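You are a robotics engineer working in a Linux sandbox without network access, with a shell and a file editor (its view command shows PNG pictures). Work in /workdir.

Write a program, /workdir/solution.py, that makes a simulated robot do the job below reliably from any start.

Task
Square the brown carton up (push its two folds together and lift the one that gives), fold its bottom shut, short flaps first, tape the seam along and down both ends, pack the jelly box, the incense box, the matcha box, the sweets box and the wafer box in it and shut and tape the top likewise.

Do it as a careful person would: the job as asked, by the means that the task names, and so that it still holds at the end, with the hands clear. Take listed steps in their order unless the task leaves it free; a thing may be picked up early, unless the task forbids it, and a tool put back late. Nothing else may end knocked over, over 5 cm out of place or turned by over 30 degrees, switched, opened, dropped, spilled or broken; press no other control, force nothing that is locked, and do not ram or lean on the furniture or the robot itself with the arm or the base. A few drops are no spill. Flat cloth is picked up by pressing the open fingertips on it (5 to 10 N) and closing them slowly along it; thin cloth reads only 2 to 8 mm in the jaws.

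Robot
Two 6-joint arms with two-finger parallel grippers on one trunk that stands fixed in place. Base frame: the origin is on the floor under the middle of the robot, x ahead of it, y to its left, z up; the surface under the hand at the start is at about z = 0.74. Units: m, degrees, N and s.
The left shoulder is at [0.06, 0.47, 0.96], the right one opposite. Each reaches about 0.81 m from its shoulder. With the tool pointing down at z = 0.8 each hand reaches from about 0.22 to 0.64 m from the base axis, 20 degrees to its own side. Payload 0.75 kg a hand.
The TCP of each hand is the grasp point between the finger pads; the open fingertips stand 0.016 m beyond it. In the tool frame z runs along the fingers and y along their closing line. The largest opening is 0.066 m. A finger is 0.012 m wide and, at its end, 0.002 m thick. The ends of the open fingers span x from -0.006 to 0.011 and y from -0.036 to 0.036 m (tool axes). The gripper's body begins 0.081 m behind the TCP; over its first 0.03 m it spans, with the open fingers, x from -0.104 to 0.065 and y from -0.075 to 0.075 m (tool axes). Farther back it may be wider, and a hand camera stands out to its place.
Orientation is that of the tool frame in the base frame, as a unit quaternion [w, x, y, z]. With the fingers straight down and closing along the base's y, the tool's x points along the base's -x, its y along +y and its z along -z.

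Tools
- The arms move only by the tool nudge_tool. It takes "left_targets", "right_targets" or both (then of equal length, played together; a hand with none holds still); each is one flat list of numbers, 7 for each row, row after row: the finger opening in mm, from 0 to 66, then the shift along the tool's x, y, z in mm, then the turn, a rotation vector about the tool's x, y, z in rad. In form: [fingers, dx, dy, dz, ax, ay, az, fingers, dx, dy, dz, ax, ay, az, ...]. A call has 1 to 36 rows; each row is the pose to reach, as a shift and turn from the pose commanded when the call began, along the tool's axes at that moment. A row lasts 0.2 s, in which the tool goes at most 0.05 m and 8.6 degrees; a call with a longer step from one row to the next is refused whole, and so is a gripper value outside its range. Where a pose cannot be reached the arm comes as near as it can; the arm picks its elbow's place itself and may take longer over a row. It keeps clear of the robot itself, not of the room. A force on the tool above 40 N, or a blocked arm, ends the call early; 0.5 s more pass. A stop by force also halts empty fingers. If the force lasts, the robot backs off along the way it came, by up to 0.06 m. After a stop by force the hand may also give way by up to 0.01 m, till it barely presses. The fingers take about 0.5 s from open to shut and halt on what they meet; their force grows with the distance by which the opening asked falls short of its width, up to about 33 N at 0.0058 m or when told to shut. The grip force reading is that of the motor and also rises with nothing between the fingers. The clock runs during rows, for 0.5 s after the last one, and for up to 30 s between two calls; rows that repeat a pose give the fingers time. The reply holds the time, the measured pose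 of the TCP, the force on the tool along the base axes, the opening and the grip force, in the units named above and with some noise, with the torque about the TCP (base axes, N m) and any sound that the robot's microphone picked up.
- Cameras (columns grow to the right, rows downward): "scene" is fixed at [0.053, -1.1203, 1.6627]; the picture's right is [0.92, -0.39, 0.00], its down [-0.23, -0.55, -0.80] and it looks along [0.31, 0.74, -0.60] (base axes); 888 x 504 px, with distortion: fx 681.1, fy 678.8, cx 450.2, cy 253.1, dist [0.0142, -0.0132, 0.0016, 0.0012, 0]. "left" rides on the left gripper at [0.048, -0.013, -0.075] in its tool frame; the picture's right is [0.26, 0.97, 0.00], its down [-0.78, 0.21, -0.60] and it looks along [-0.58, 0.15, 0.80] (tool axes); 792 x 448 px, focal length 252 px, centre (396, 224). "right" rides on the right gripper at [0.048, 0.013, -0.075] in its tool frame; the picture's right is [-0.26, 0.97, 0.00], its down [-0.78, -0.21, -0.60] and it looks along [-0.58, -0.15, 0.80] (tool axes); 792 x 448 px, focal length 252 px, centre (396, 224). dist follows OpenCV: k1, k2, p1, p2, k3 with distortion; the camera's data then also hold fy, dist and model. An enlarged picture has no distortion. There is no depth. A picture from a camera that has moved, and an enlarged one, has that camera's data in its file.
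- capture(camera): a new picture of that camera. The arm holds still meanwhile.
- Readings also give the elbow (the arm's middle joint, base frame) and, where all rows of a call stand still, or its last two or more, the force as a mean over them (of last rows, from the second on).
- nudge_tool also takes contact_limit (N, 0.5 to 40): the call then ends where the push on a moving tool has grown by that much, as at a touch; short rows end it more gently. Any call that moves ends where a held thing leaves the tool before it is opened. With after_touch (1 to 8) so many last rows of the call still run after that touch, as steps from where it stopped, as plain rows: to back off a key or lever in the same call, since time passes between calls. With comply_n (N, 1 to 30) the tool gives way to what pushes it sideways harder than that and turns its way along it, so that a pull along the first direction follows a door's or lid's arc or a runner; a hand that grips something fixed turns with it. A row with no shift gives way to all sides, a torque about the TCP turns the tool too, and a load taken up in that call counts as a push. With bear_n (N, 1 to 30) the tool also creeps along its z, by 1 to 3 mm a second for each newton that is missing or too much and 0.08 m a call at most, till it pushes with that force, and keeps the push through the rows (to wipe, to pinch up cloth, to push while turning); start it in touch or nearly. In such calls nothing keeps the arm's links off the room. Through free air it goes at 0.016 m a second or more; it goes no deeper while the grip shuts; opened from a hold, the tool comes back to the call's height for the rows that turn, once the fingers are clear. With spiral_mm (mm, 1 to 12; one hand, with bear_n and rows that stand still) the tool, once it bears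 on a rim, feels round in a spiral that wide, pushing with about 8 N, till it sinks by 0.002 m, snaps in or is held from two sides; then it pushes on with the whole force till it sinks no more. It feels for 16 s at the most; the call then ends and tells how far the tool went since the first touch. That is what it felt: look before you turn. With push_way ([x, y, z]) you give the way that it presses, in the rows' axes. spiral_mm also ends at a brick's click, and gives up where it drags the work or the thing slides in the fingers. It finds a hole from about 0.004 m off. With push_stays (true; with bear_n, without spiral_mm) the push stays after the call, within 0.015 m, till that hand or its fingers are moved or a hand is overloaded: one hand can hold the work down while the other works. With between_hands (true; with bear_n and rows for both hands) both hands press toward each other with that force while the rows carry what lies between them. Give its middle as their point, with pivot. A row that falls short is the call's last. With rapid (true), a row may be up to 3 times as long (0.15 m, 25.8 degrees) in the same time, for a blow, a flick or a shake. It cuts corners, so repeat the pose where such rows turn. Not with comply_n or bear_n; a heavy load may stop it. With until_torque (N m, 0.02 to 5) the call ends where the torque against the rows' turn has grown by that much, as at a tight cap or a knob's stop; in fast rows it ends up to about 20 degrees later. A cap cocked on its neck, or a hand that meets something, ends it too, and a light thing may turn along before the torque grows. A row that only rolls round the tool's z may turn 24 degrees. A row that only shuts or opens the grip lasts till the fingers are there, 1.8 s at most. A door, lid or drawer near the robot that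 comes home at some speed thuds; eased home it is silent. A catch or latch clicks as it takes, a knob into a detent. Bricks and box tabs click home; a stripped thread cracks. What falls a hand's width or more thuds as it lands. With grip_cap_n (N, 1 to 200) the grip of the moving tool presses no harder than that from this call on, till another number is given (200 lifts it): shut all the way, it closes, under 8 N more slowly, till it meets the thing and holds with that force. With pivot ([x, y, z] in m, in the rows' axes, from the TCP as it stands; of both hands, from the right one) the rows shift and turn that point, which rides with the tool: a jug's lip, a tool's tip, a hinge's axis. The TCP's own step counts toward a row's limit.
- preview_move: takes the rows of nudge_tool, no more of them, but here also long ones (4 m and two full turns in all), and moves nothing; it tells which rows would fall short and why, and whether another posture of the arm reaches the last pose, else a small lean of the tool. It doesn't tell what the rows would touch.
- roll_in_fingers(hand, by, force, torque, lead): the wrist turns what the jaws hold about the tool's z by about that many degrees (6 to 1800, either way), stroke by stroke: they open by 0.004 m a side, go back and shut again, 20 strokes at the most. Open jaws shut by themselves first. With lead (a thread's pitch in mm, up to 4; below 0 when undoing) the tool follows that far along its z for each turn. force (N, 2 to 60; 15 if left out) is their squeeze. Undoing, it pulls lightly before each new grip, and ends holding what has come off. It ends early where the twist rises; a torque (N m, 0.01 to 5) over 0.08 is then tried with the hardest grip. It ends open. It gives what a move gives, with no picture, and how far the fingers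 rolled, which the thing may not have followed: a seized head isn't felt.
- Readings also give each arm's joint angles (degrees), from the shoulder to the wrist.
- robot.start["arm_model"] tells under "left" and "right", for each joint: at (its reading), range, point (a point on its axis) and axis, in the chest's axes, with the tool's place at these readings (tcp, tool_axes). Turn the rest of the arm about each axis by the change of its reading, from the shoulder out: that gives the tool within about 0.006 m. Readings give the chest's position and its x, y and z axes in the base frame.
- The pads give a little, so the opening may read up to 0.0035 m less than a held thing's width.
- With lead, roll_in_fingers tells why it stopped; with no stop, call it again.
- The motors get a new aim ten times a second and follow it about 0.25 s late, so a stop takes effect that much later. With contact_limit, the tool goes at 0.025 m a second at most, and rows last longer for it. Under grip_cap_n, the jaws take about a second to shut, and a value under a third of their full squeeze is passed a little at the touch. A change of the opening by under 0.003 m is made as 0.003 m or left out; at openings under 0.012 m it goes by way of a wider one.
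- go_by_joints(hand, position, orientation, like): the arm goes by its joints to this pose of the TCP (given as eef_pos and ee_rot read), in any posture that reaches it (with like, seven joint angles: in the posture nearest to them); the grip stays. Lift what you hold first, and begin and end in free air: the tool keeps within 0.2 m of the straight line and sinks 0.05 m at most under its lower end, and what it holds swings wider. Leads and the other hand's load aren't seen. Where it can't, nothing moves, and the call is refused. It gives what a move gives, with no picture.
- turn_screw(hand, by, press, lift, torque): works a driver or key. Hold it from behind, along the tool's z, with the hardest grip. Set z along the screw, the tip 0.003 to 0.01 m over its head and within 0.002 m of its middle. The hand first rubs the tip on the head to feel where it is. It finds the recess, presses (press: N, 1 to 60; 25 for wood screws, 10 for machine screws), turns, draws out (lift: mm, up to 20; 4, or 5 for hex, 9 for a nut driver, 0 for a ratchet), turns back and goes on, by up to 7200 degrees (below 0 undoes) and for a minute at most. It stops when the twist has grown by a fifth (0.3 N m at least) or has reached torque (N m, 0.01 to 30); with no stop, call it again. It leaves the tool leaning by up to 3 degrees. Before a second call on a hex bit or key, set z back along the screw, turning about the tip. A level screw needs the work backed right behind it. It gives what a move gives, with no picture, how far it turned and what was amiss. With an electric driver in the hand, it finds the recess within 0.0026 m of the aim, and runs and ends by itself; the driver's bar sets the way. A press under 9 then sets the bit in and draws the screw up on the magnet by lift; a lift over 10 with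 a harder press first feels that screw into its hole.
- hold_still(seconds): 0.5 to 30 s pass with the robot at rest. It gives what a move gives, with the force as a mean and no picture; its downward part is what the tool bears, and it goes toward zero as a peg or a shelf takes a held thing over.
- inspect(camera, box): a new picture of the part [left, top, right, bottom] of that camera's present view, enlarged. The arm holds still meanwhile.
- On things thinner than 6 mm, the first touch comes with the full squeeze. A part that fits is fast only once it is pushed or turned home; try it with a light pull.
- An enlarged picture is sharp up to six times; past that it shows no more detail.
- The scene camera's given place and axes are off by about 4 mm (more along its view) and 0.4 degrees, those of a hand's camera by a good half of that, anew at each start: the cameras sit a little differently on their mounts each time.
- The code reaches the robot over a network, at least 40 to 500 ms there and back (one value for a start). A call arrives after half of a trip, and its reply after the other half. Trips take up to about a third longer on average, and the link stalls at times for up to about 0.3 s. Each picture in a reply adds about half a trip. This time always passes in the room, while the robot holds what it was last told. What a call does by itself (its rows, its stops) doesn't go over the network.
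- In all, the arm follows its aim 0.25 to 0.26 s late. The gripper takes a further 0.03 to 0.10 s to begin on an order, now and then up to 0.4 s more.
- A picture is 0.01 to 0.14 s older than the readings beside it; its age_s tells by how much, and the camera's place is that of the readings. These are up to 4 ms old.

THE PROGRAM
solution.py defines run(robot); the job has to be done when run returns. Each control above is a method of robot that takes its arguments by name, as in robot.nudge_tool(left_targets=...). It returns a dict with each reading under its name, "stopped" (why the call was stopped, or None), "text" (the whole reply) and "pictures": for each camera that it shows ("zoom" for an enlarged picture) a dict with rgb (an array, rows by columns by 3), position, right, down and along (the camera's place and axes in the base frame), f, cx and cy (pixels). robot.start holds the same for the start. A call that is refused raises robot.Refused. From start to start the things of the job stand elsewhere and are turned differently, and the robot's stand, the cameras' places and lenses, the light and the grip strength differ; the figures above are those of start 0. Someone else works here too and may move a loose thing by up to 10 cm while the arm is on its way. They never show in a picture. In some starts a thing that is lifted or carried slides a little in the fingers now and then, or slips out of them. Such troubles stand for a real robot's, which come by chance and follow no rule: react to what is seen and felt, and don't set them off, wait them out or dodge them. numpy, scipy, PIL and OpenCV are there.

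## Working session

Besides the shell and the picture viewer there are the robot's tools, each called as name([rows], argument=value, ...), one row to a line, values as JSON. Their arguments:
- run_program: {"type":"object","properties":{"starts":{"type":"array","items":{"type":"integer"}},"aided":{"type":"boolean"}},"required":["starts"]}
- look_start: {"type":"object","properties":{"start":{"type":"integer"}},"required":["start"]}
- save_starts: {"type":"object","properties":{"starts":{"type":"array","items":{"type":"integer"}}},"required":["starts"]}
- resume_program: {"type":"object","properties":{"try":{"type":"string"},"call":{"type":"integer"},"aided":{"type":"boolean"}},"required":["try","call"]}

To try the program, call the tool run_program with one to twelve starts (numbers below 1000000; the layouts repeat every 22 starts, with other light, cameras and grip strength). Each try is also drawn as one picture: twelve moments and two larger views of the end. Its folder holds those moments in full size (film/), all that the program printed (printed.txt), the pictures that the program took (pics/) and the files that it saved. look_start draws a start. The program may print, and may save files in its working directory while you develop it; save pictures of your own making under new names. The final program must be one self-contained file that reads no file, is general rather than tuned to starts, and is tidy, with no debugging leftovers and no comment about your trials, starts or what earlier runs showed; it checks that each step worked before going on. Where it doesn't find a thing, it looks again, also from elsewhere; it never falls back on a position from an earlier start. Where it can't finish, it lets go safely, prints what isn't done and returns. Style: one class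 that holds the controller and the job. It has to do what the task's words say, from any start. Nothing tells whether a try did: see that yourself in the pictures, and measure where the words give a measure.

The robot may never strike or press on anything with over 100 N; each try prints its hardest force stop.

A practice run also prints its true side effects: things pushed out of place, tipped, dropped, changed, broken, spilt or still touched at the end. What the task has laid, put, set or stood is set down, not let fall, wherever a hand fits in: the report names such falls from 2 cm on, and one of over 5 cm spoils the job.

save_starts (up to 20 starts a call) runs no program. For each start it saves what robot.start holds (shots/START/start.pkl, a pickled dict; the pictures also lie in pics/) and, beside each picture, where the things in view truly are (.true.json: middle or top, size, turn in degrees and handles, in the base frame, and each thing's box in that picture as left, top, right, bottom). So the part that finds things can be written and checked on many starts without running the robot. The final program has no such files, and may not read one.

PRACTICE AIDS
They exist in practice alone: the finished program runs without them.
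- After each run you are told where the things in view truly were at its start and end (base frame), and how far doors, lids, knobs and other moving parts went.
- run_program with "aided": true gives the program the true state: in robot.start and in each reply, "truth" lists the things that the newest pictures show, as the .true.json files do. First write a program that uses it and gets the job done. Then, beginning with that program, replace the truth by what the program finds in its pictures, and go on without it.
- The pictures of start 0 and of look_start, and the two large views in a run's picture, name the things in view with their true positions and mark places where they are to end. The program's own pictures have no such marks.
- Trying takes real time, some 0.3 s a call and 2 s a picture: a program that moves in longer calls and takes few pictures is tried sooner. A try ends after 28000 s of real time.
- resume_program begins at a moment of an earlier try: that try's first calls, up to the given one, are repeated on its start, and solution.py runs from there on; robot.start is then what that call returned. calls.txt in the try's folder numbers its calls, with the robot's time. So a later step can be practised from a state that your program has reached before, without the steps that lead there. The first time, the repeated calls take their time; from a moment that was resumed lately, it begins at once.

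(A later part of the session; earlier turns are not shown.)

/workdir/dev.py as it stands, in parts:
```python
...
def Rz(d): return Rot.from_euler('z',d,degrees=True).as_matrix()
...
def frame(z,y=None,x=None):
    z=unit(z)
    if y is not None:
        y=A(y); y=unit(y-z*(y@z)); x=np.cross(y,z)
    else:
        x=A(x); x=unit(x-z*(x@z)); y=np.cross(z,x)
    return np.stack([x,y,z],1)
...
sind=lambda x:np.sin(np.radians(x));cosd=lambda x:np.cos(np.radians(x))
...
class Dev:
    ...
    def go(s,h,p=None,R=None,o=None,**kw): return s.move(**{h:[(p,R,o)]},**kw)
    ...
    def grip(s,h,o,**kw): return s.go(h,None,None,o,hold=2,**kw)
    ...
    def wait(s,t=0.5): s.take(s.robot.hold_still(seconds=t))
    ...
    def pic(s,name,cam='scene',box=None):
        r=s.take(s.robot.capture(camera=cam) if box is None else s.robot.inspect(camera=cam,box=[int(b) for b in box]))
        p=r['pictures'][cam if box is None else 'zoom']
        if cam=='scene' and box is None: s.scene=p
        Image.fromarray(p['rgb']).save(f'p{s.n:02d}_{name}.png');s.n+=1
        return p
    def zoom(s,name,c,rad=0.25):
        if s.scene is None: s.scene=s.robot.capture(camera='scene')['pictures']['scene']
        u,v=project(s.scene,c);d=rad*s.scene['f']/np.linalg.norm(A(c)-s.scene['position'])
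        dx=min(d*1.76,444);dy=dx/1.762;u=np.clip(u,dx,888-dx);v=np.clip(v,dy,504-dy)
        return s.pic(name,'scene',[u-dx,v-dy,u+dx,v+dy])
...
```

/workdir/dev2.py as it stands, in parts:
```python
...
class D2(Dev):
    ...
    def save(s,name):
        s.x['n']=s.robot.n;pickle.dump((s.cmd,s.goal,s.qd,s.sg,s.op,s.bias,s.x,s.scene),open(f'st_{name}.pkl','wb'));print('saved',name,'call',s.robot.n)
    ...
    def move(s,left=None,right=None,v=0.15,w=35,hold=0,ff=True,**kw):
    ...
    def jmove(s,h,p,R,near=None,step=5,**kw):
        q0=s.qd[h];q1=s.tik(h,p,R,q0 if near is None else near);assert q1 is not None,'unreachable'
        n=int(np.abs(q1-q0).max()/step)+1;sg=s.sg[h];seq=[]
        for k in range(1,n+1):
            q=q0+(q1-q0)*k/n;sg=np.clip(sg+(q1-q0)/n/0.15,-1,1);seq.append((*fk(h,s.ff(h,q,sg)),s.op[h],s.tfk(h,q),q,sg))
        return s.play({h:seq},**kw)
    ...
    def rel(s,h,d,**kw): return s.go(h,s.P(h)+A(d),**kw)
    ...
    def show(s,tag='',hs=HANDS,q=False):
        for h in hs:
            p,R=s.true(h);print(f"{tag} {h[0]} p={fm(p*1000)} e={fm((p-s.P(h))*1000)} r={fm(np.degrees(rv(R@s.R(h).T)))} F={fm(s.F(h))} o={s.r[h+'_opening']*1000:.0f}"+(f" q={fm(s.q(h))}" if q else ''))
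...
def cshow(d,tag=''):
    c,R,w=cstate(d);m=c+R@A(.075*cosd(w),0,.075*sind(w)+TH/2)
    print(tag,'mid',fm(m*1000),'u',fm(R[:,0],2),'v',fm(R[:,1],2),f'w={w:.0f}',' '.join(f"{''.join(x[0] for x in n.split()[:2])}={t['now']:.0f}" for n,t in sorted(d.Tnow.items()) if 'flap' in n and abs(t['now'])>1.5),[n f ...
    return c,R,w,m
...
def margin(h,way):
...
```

resume_program(try="031_start8", call=68, aided=true)

```text
start 8: the program crashed; ended at 171 s after 14 calls; force stops 0; side effects: none; picture: runs/038_start8/film.png
truly, at the start (base frame, m): brown carton middle [0.426, -0.128, 0.742], turned -98.0 degrees; jelly box middle [0.347, 0.07, 0.756], turned -83.0 degrees; brown carton inside top [0.382, -0.122, 0.818], turned -98.0 degrees; incense box middle [0.429, 0.1, 0.754], turned -92.0 degrees; matcha box middle [0.618, 0.038, 0.759], turned 87.0 degrees; sweets box middle [0.495, 0.241, 0.756], turned -131.0 degrees; wafer box middle [0.618, 0.15, 0.758], turned 24.0 degrees; brown carton left bottom flap middle [0.347, -0.081, 0.748], turned to 0.0 degrees (shut 90.0, open 0.0); brown carton front bottom flap middle [0.338, -0.116, 0.742], turned to 0.0 degrees (shut 90.0, open 0.0); brown carton left wall middle [0.431, -0.094, 0.748], turned to 2.0 degrees (shut 90.0, open 0.0); brown carton back bottom flap middle [0.316, -0.264, 0.751], turned to 0.0 degrees (shut 90.0, open 0.0); brown carton back wall middle [0.404, -0.277, 0.751], turned to 178.0 degrees (shut 90.0, open 0.0); brown carton right bottom flap middle [0.315, -0.299, 0.744], turned to -0.0 degrees (shut 90.0, open 0.0); brown carton left top flap middle [0.515, -0.106, 0.748], turned to 0.0 degrees (shut 90.0, open 0.0); brown carton front top flap middle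 [0.514, -0.141, 0.742], turned to 0.0 degrees (shut 90.0, open 0.0); brown carton right wall middle [0.399, -0.312, 0.744], turned to 2.0 degrees (shut 90.0, open 0.0)
truly, at the end (base frame, m): brown carton middle [0.272, -0.084, 0.866], turned -62.0 degrees; jelly box middle [0.332, 0.251, 0.756], turned -90.0 degrees; brown carton inside top [0.339, -0.047, 0.911], turned -62.0 degrees; incense box middle [0.412, 0.27, 0.754], turned -90.0 degrees; matcha box middle [0.625, 0.04, 0.759], turned 88.0 degrees; sweets box middle [0.495, 0.241, 0.756], turned -131.0 degrees; wafer box middle [0.618, 0.15, 0.758], turned 24.0 degrees; brown carton front bottom flap middle [0.275, -0.082, 0.955], turned to 5.3 degrees (shut 90.0, open 0.0); brown carton left bottom flap middle [0.303, 0.022, 0.931], turned to 61.5 degrees (shut 90.0, open 0.0); brown carton right bottom flap middle [0.377, -0.117, 0.932], turned to 60.2 degrees (shut 90.0, open 0.0); brown carton back bottom flap middle [0.408, -0.011, 0.955], turned to -1.3 degrees (shut 90.0, open 0.0); brown carton left wall middle [0.287, 0.051, 0.866], turned to 89.8 degrees (shut 90.0, open 0.0); brown carton right wall middle [0.392, -0.146, 0.866], turned to 89.8 degrees (shut 90.0, open 0.0); brown carton back wall middle [0.407, -0.011, 0.866], turned to 90.2 degrees (shut 90.0, open 0.0); brown carton front top flap middle [0.272, -0.083, 0.778], turned to 0.6 degrees (shut 90.0, open 0.0); brown carton left top flap middle [0.287, 0.051, 0.782], turned to 0.0 degrees (shut 90.0, open 0.0)
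truly, parts that move: brown carton left bottom flap turns from 90 (shut) to 0 (open) degrees: 0 at the start, 0 to 93.4 on the way, 61.5 at the end; brown carton front bottom flap turns from 90 (shut) to 0 (open) degrees: 0 at the start, -7.4 to 28.1 on the way, 5.3 at the end; brown carton left wall turns from 90 (shut) to 0 (open) degrees: 2 at the start, 2 to 89.9 on the way, 89.8 at the end; brown carton back bottom flap turns from 90 (shut) to 0 (open) degrees: 0 at the start, -1.5 to 0 on the way, -1.3 at the end; brown carton back wall turns from 90 (shut) to 0 (open) degrees: 178 at the start, 90.1 to 178 on the way, 90.2 at the end; brown carton right bottom flap turns from 90 (shut) to 0 (open) degrees: -0 at the start, -0 to 97.1 on the way, 60.2 at the end; brown carton left top flap turns from 90 (shut) to 0 (open) degrees: 0 at the start, 0 to 0 on the way, 0 at the end; brown carton front top flap turns from 90 (shut) to 0 (open) degrees: 0 at the start, -1.7 to 0.9 on the way, 0.6 at the end
 mid 356,-26,866 u -0.00,-1.00,0.00 v -0.00,-0.00,-1.00 w=87  
short mid 350,-40,866 u 0.12,-0.99,0.00 v 0.00,-0.00,-1.00 w=87 fb=-7 lb=68 rb=89 
 l p=294,50,942 e=6,-3,21 r=-2,-1,1 F=5,3,19 o=27
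 r p=290,-103,934 e=2,2,12 r=1,-1,-0 F=1,-6,19 o=28
saved short call 71
25 mid 352,-39,866 u 0.13,-0.99,0.00 v 0.00,-0.00,-1.00 w=88 fb=9 lb=93 rb=97 
 l p=299,51,937 e=2,-3,10 r=-1,-1,1 F=-7,6,6 o=28
 r p=292,-102,932 e=-4,3,4 r=1,-1,1 F=-13,-3,4 o=28
45 mid 358,-37,866 u 0.18,-0.98,-0.00 v -0.00,0.00,-1.00 w=87 fb=22 lb=93 rb=93 
 l p=307,51,938 e=3,-3,9 r=-1,-1,0 F=-7,5,6 o=28
 r p=298,-101,935 e=-5,5,6 r=1,-0,1 F=-13,-2,6 o=28
55 mid 358,-37,866 u 0.19,-0.98,-0.00 v -0.00,0.00,-1.00 w=87 fb=28 ft=-2 lb=90 rb=89 
 l p=311,52,939 e=4,-2,9 r=-1,-1,1 F=-8,5,6 o=28
 r p=303,-102,939 e=-4,4,9 r=2,-2,1 F=-14,-4,9 o=28
63 mid 362,-38,867 u 0.20,-0.98,0.00 v -0.01,-0.00,-1.00 w=87 fb=26 lb=88 rb=82 
 l p=312,52,941 e=2,-1,7 r=-1,-1,0 F=-9,7,6 o=28
 r p=311,-103,949 e=1,2,15 r=4,-5,1 F=-11,-6,15 o=30
70 mid 364,-39,870 u 0.22,-0.97,0.00 v -0.06,-0.01,-1.00 w=87 fb=25 lb=88 rb=78 
 l p=316,53,945 e=3,-1,9 r=-1,-0,1 F=-9,7,7 o=27
 r p=320,-105,959 e=8,0,23 r=6,-7,1 F=-10,-7,20 o=30
saved roll call 77
out mid 366,-42,866 u 0.31,-0.95,-0.00 v -0.00,-0.00,-1.00 w=90 fb=6 lb=62 rb=63 
saved out call 79
 mid 366,-42,866 u 0.31,-0.95,-0.00 v -0.00,-0.00,-1.00 w=90 fb=6 lb=62 rb=63 
Traceback (most recent call last):
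  File "solution.py", line 23, in run
    d.rel(h,0.07*Z);d.op[h]=0;d.jmove(h,way[0][0]+0.04*Z,way[0][1],near=q)
                              ~~~~~~~^^^^^^^^^^^^^^^^^^^^^^^^^^^^^^^^^^^^^
  File "/workdir/dev2.py", line 64, in jmove
    q0=s.qd[h];q1=s.tik(h,p,R,q0 if near is None else near);assert q1 is not None,'unreachable'
                                                                   ^^^^^^^^^^^^^^
AssertionError: unreachable
```

```bash
cd /workdir && ./vw 2 700
```

```text
/workdir/runs/038_start8 2
```

View /workdir/v/a.png

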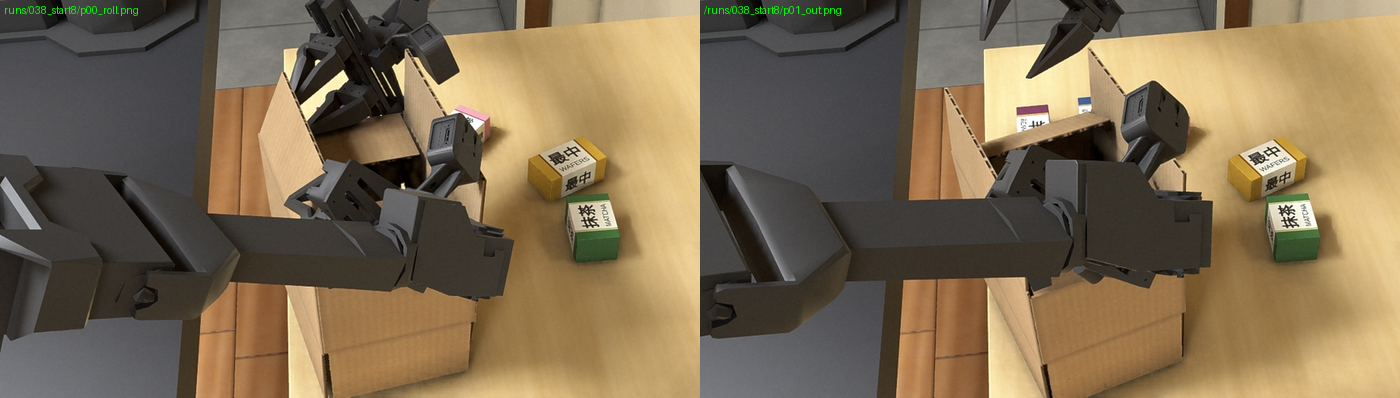

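```bash
cd /workdir
cat > solution.py <<'E'
import sys;sys.path.insert(0,'/workdir')
from dev2 import *
def run(robot):
    d=D2(robot,state='037:crept');d.wait()
    c,R,w,m=cshow(d);u,v,n=R.T;top=m+0.0465*Z
    G=frame(-Z,x=n);h=22
    W=lambda e,pre=2,dz=0:(top+n*0.005+Z*(0.076*sind(e)-h/1000+0.016+dz),G,min(66,220-152*cosd(e)-6-0.8*h+pre))
    def tip(s,a,du,r=.062,t=55,azd=-60):
        o=s*n;hinge=m+o*0.075+0.0505*Z+u*du;e=Z*cosd(a)-o*sind(a);nn=o*cosd(a)+Z*sind(a);az=Rz(azd)@o
        G=frame(-Z*cosd(t)-az*sind(t),x=az);return hinge+e*r+nn*0.008-G[:,2]*0.014,G,0
    L=lambda a:tip(-1,a,-0.08)
    d.op['left']=0;d.jmove('left',L(-20)[0]+0.04*Z,L(0)[1],near=margin('left',[L(-20),L(90)])[1]);d.go('left',*L(-20))
    d.op['right']=66;p=W(33,dz=0.025)[0];d.jmove('right',p+u*0.1+0.01*Z,G,near=margin('right',[W(33),W(0)])[1]);d.go('right',p);d.show('above',q=True);d.pic('above','right')
    d.move(right=[W(33)],v=0.05);cshow(d,33)
    for es in((29,25,21),(17,12,6),):
        d.move(right=[W(e,dz=-0.003) for e in es],v=0.03);cshow(d,es[-1]);d.show('',['right'])
    d.move(right=[W(0,4,-0.009)],v=0.03);cshow(d,0);d.show('',['right']);d.zoom('wedge',top,0.2);d.save('wedge')
    for a in(20,40,52):
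        d.move(left=[L(a)],v=0.05);cshow(d,a);d.show()
    d.zoom('fold',top,0.2);d.save('fold')
    d.grip('right',30);d.rel('right',0.06*Z);cshow(d,'out');d.rel('right',0.12*u+0.02*Z);d.show()
    for a in(65,80,105):
        d.move(left=[L(a)],v=0.05);cshow(d,a);d.show('',['left'])
    d.zoom('one',top,0.2);d.save('one')
E
```

```text
(no output)
```

resume_program(try="037_start8", call=88, aided=true)

```text
start 8: the program ran to its end; ended at 285 s after 22 calls; force stops 0; side effects: gift carton front bottom is still touched; gift carton right bottom is still touched; picture: runs/039_start8/film.png
truly, at the start (base frame, m): brown carton middle [0.426, -0.128, 0.742], turned -98.0 degrees; jelly box middle [0.347, 0.07, 0.756], turned -83.0 degrees; brown carton inside top [0.382, -0.122, 0.818], turned -98.0 degrees; incense box middle [0.429, 0.1, 0.754], turned -92.0 degrees; matcha box middle [0.618, 0.038, 0.759], turned 87.0 degrees; sweets box middle [0.495, 0.241, 0.756], turned -131.0 degrees; wafer box middle [0.618, 0.15, 0.758], turned 24.0 degrees; brown carton left bottom flap middle [0.347, -0.081, 0.748], turned to 0.0 degrees (shut 90.0, open 0.0); brown carton front bottom flap middle [0.338, -0.116, 0.742], turned to 0.0 degrees (shut 90.0, open 0.0); brown carton left wall middle [0.431, -0.094, 0.748], turned to 2.0 degrees (shut 90.0, open 0.0); brown carton back bottom flap middle [0.316, -0.264, 0.751], turned to 0.0 degrees (shut 90.0, open 0.0); brown carton back wall middle [0.404, -0.277, 0.751], turned to 178.0 degrees (shut 90.0, open 0.0); brown carton right bottom flap middle [0.315, -0.299, 0.744], turned to -0.0 degrees (shut 90.0, open 0.0); brown carton left top flap middle [0.515, -0.106, 0.748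], turned to 0.0 degrees (shut 90.0, open 0.0); brown carton front top flap middle [0.514, -0.141, 0.742], turned to 0.0 degrees (shut 90.0, open 0.0); brown carton right wall middle [0.399, -0.312, 0.744], turned to 2.0 degrees (shut 90.0, open 0.0)
truly, at the end (base frame, m): brown carton middle [0.339, -0.036, 0.863], turned -100.0 degrees; jelly box middle [0.332, 0.251, 0.756], turned -90.0 degrees; brown carton inside top [0.414, -0.048, 0.908], turned -100.0 degrees; incense box middle [0.412, 0.27, 0.754], turned -90.0 degrees; matcha box middle [0.625, 0.04, 0.759], turned 88.0 degrees; sweets box middle [0.495, 0.241, 0.756], turned -131.0 degrees; wafer box middle [0.618, 0.15, 0.758], turned 24.0 degrees; brown carton right bottom flap middle [0.393, -0.172, 0.946], turned to -20.4 degrees (shut 90.0, open 0.0); brown carton front bottom flap middle [0.341, -0.036, 0.952], turned to 4.3 degrees (shut 90.0, open 0.0); brown carton left bottom flap middle [0.428, 0.031, 0.932], turned to 55.5 degrees (shut 90.0, open 0.0); brown carton right wall middle [0.396, -0.159, 0.863], turned to 89.7 degrees (shut 90.0, open 0.0); brown carton left wall middle [0.433, 0.062, 0.863], turned to 89.7 degrees (shut 90.0, open 0.0); brown carton back bottom flap middle [0.49, -0.062, 0.953], turned to -1.0 degrees (shut 90.0, open 0.0); brown carton back wall middle [0.49, -0.062, 0.864], turned to 90.3 degrees (shut 90.0, open 0.0); brown carton right top flap middle [0.396, -0.159, 0.778], turned to -0.0 degrees (shut 90.0, open 0.0); brown carton left top flap middle [0.434, 0.061, 0.778], turned to 0.0 degrees (shut 90.0, open 0.0)
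truly, parts that move: brown carton left bottom flap turns from 90 (shut) to 0 (open) degrees: 0 at the start, 0 to 94.4 on the way, 55.5 at the end; brown carton front bottom flap turns from 90 (shut) to 0 (open) degrees: 0 at the start, -0.7 to 5.3 on the way, 4.3 at the end; brown carton left wall turns from 90 (shut) to 0 (open) degrees: 2 at the start, 2 to 90.2 on the way, 89.7 at the end; brown carton back bottom flap turns from 90 (shut) to 0 (open) degrees: 0 at the start, -1 to 0 on the way, -1 at the end; brown carton back wall turns from 90 (shut) to 0 (open) degrees: 178 at the start, 89.7 to 178 on the way, 90.3 at the end; brown carton right bottom flap turns from 90 (shut) to 0 (open) degrees: -0 at the start, -21.7 to 97.9 on the way, -20.4 at the end; brown carton left top flap turns from 90 (shut) to 0 (open) degrees: 0 at the start, 0 to 0 on the way, 0 at the end; brown carton front top flap turns from 90 (shut) to 0 (open) degrees: 0 at the start, -6.7 to 0.9 on the way, -5.5 at the end
 mid 359,-28,866 u -0.01,-1.00,-0.00 v -0.00,0.00,-1.00 w=88 lb=55 rb=58 
above l p=250,63,980 e=-0,-0,-1 r=0,0,0 F=-1,1,0 o=0 q=67,-3,128,-78,7,81
above r p=363,-29,975 e=-1,-1,2 r=0,-0,-0 F=-13,-18,-7 o=66 q=54,37,50,3,92,-123
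33 mid 359,-28,866 u -0.01,-1.00,-0.00 v -0.00,0.00,-1.00 w=88 bt=2 lb=55 rb=58 
21 mid 359,-28,866 u -0.01,-1.00,-0.00 v -0.00,0.00,-1.00 w=88 bt=2 lb=55 rb=58 
 r p=364,-28,934 e=0,1,3 r=-0,-0,-0 F=3,4,6 o=57
6 mid 358,-30,866 u -0.01,-1.00,-0.00 v -0.00,0.00,-1.00 w=88 lb=56 rb=60 
 r p=364,-27,917 e=0,1,5 r=0,-0,-0 F=4,6,10 o=45
0 mid 360,-29,866 u -0.00,-1.00,-0.00 v 0.00,0.00,-1.00 w=89 bt=2 lb=58 rb=63 
 r p=366,-25,914 e=2,3,16 r=1,-1,-1 F=7,10,21 o=43
saved wedge call 99
20 mid 364,-30,866 u -0.01,-1.00,-0.00 v 0.00,0.00,-1.00 w=89 bt=4 fb=3 ft=-2 lb=57 rb=63 
 l p=283,59,983 e=-10,-3,-3 r=1,-1,-2 F=-12,13,-1 o=0
 r p=370,-26,914 e=6,2,16 r=2,-1,-2 F=10,10,16 o=43
40 mid 373,-34,866 u -0.04,-1.00,-0.00 v 0.00,0.00,-1.00 w=90 bt=6 fb=5 ft=-4 lb=57 rb=63 
 l p=297,55,981 e=-16,-7,4 r=0,-0,-2 F=-20,12,3 o=0
 r p=377,-31,914 e=13,-2,16 r=2,-2,-2 F=12,6,15 o=43
52 mid 379,-39,866 u -0.08,-1.00,-0.00 v -0.00,0.00,-1.00 w=90 bt=8 fb=5 ft=-7 lb=57 rb=63 
 l p=307,53,980 e=-16,-9,11 r=-1,-1,-3 F=-22,14,9 o=0
 r p=382,-35,913 e=18,-7,16 r=1,-2,-3 F=12,0,12 o=43
saved fold call 103
out mid 393,-35,866 u -0.07,-1.00,-0.00 v -0.00,0.00,-1.00 w=90 bt=7 fb=5 ft=-6 lb=56 rb=58 
 l p=321,57,980 e=-2,-5,11 r=-1,-1,-1 F=-5,2,4 o=0
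 r p=361,-146,979 e=-2,2,1 r=0,0,0 F=10,11,3 o=30
65 mid 399,-45,866 u -0.15,-0.99,-0.00 v 0.00,0.00,-1.00 w=88 lb=55 rb=-22 
 l p=329,55,980 e=-3,-7,21 r=-2,-2,-1 F=-12,8,12 o=0
80 mid 404,-47,866 u -0.16,-0.99,0.00 v 0.00,-0.00,-1.00 w=89 fb=3 lb=56 rb=-21 
 l p=336,54,979 e=-3,-8,35 r=-4,-2,-1 F=-13,11,20 o=0
105 mid 414,-49,863 u -0.17,-0.99,0.00 v 0.01,-0.00,-1.00 w=90 fb=4 lb=56 rb=-20 
 l p=347,51,975 e=6,-11,59 r=-7,-4,-0 F=-6,3,34 o=0
saved one call 110
```

```bash
cd /workdir && ./vw 2 700
```

```text
/workdir/runs/039_start8 4
```

View /workdir/v/a.png

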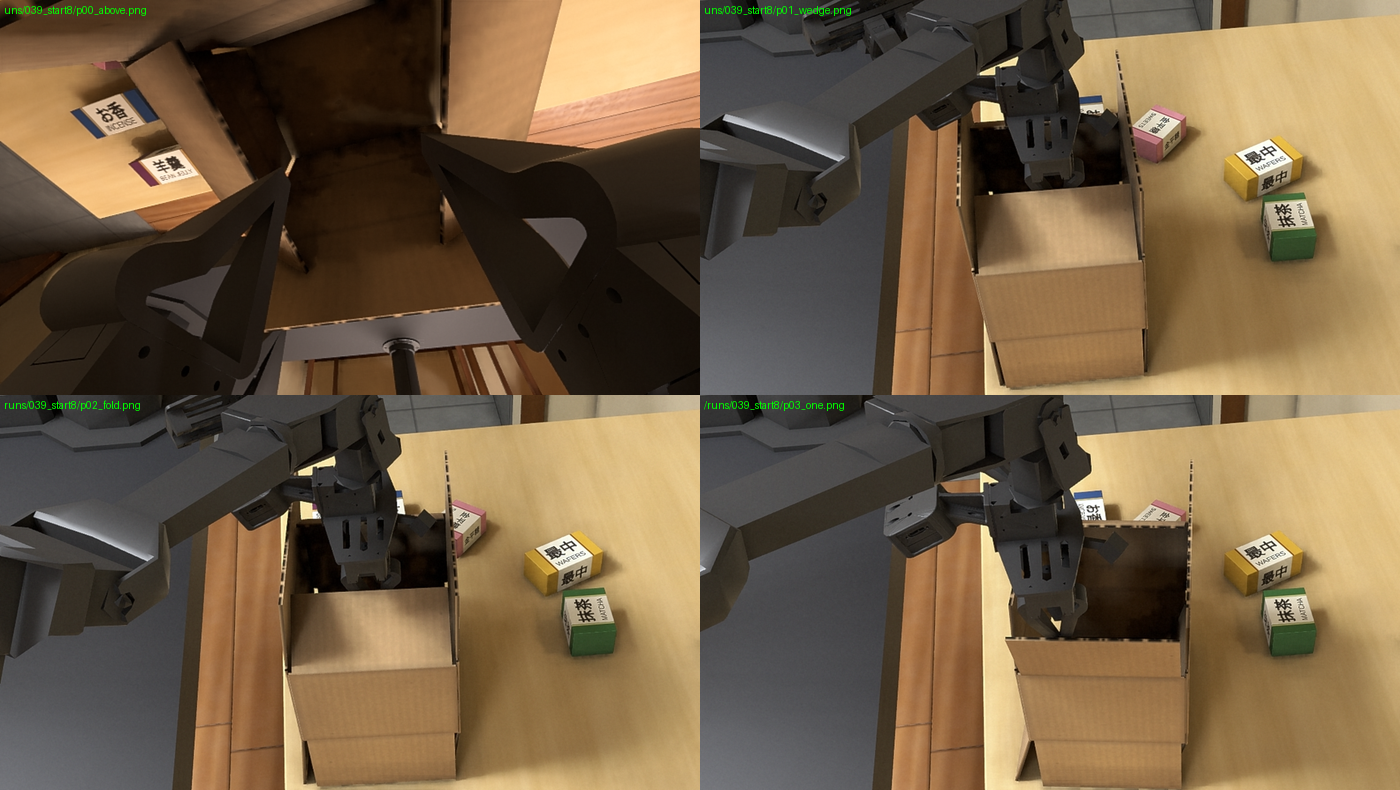

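```bash
cd /workdir && ls
```

```text
__pycache__
an1.py
an2.py
an3.py
an4.py
an5.py
dev.py
dev2.py
mont.py
pics
runs
shots
solution.py
start0
t.py
topv.py
v
vw
```

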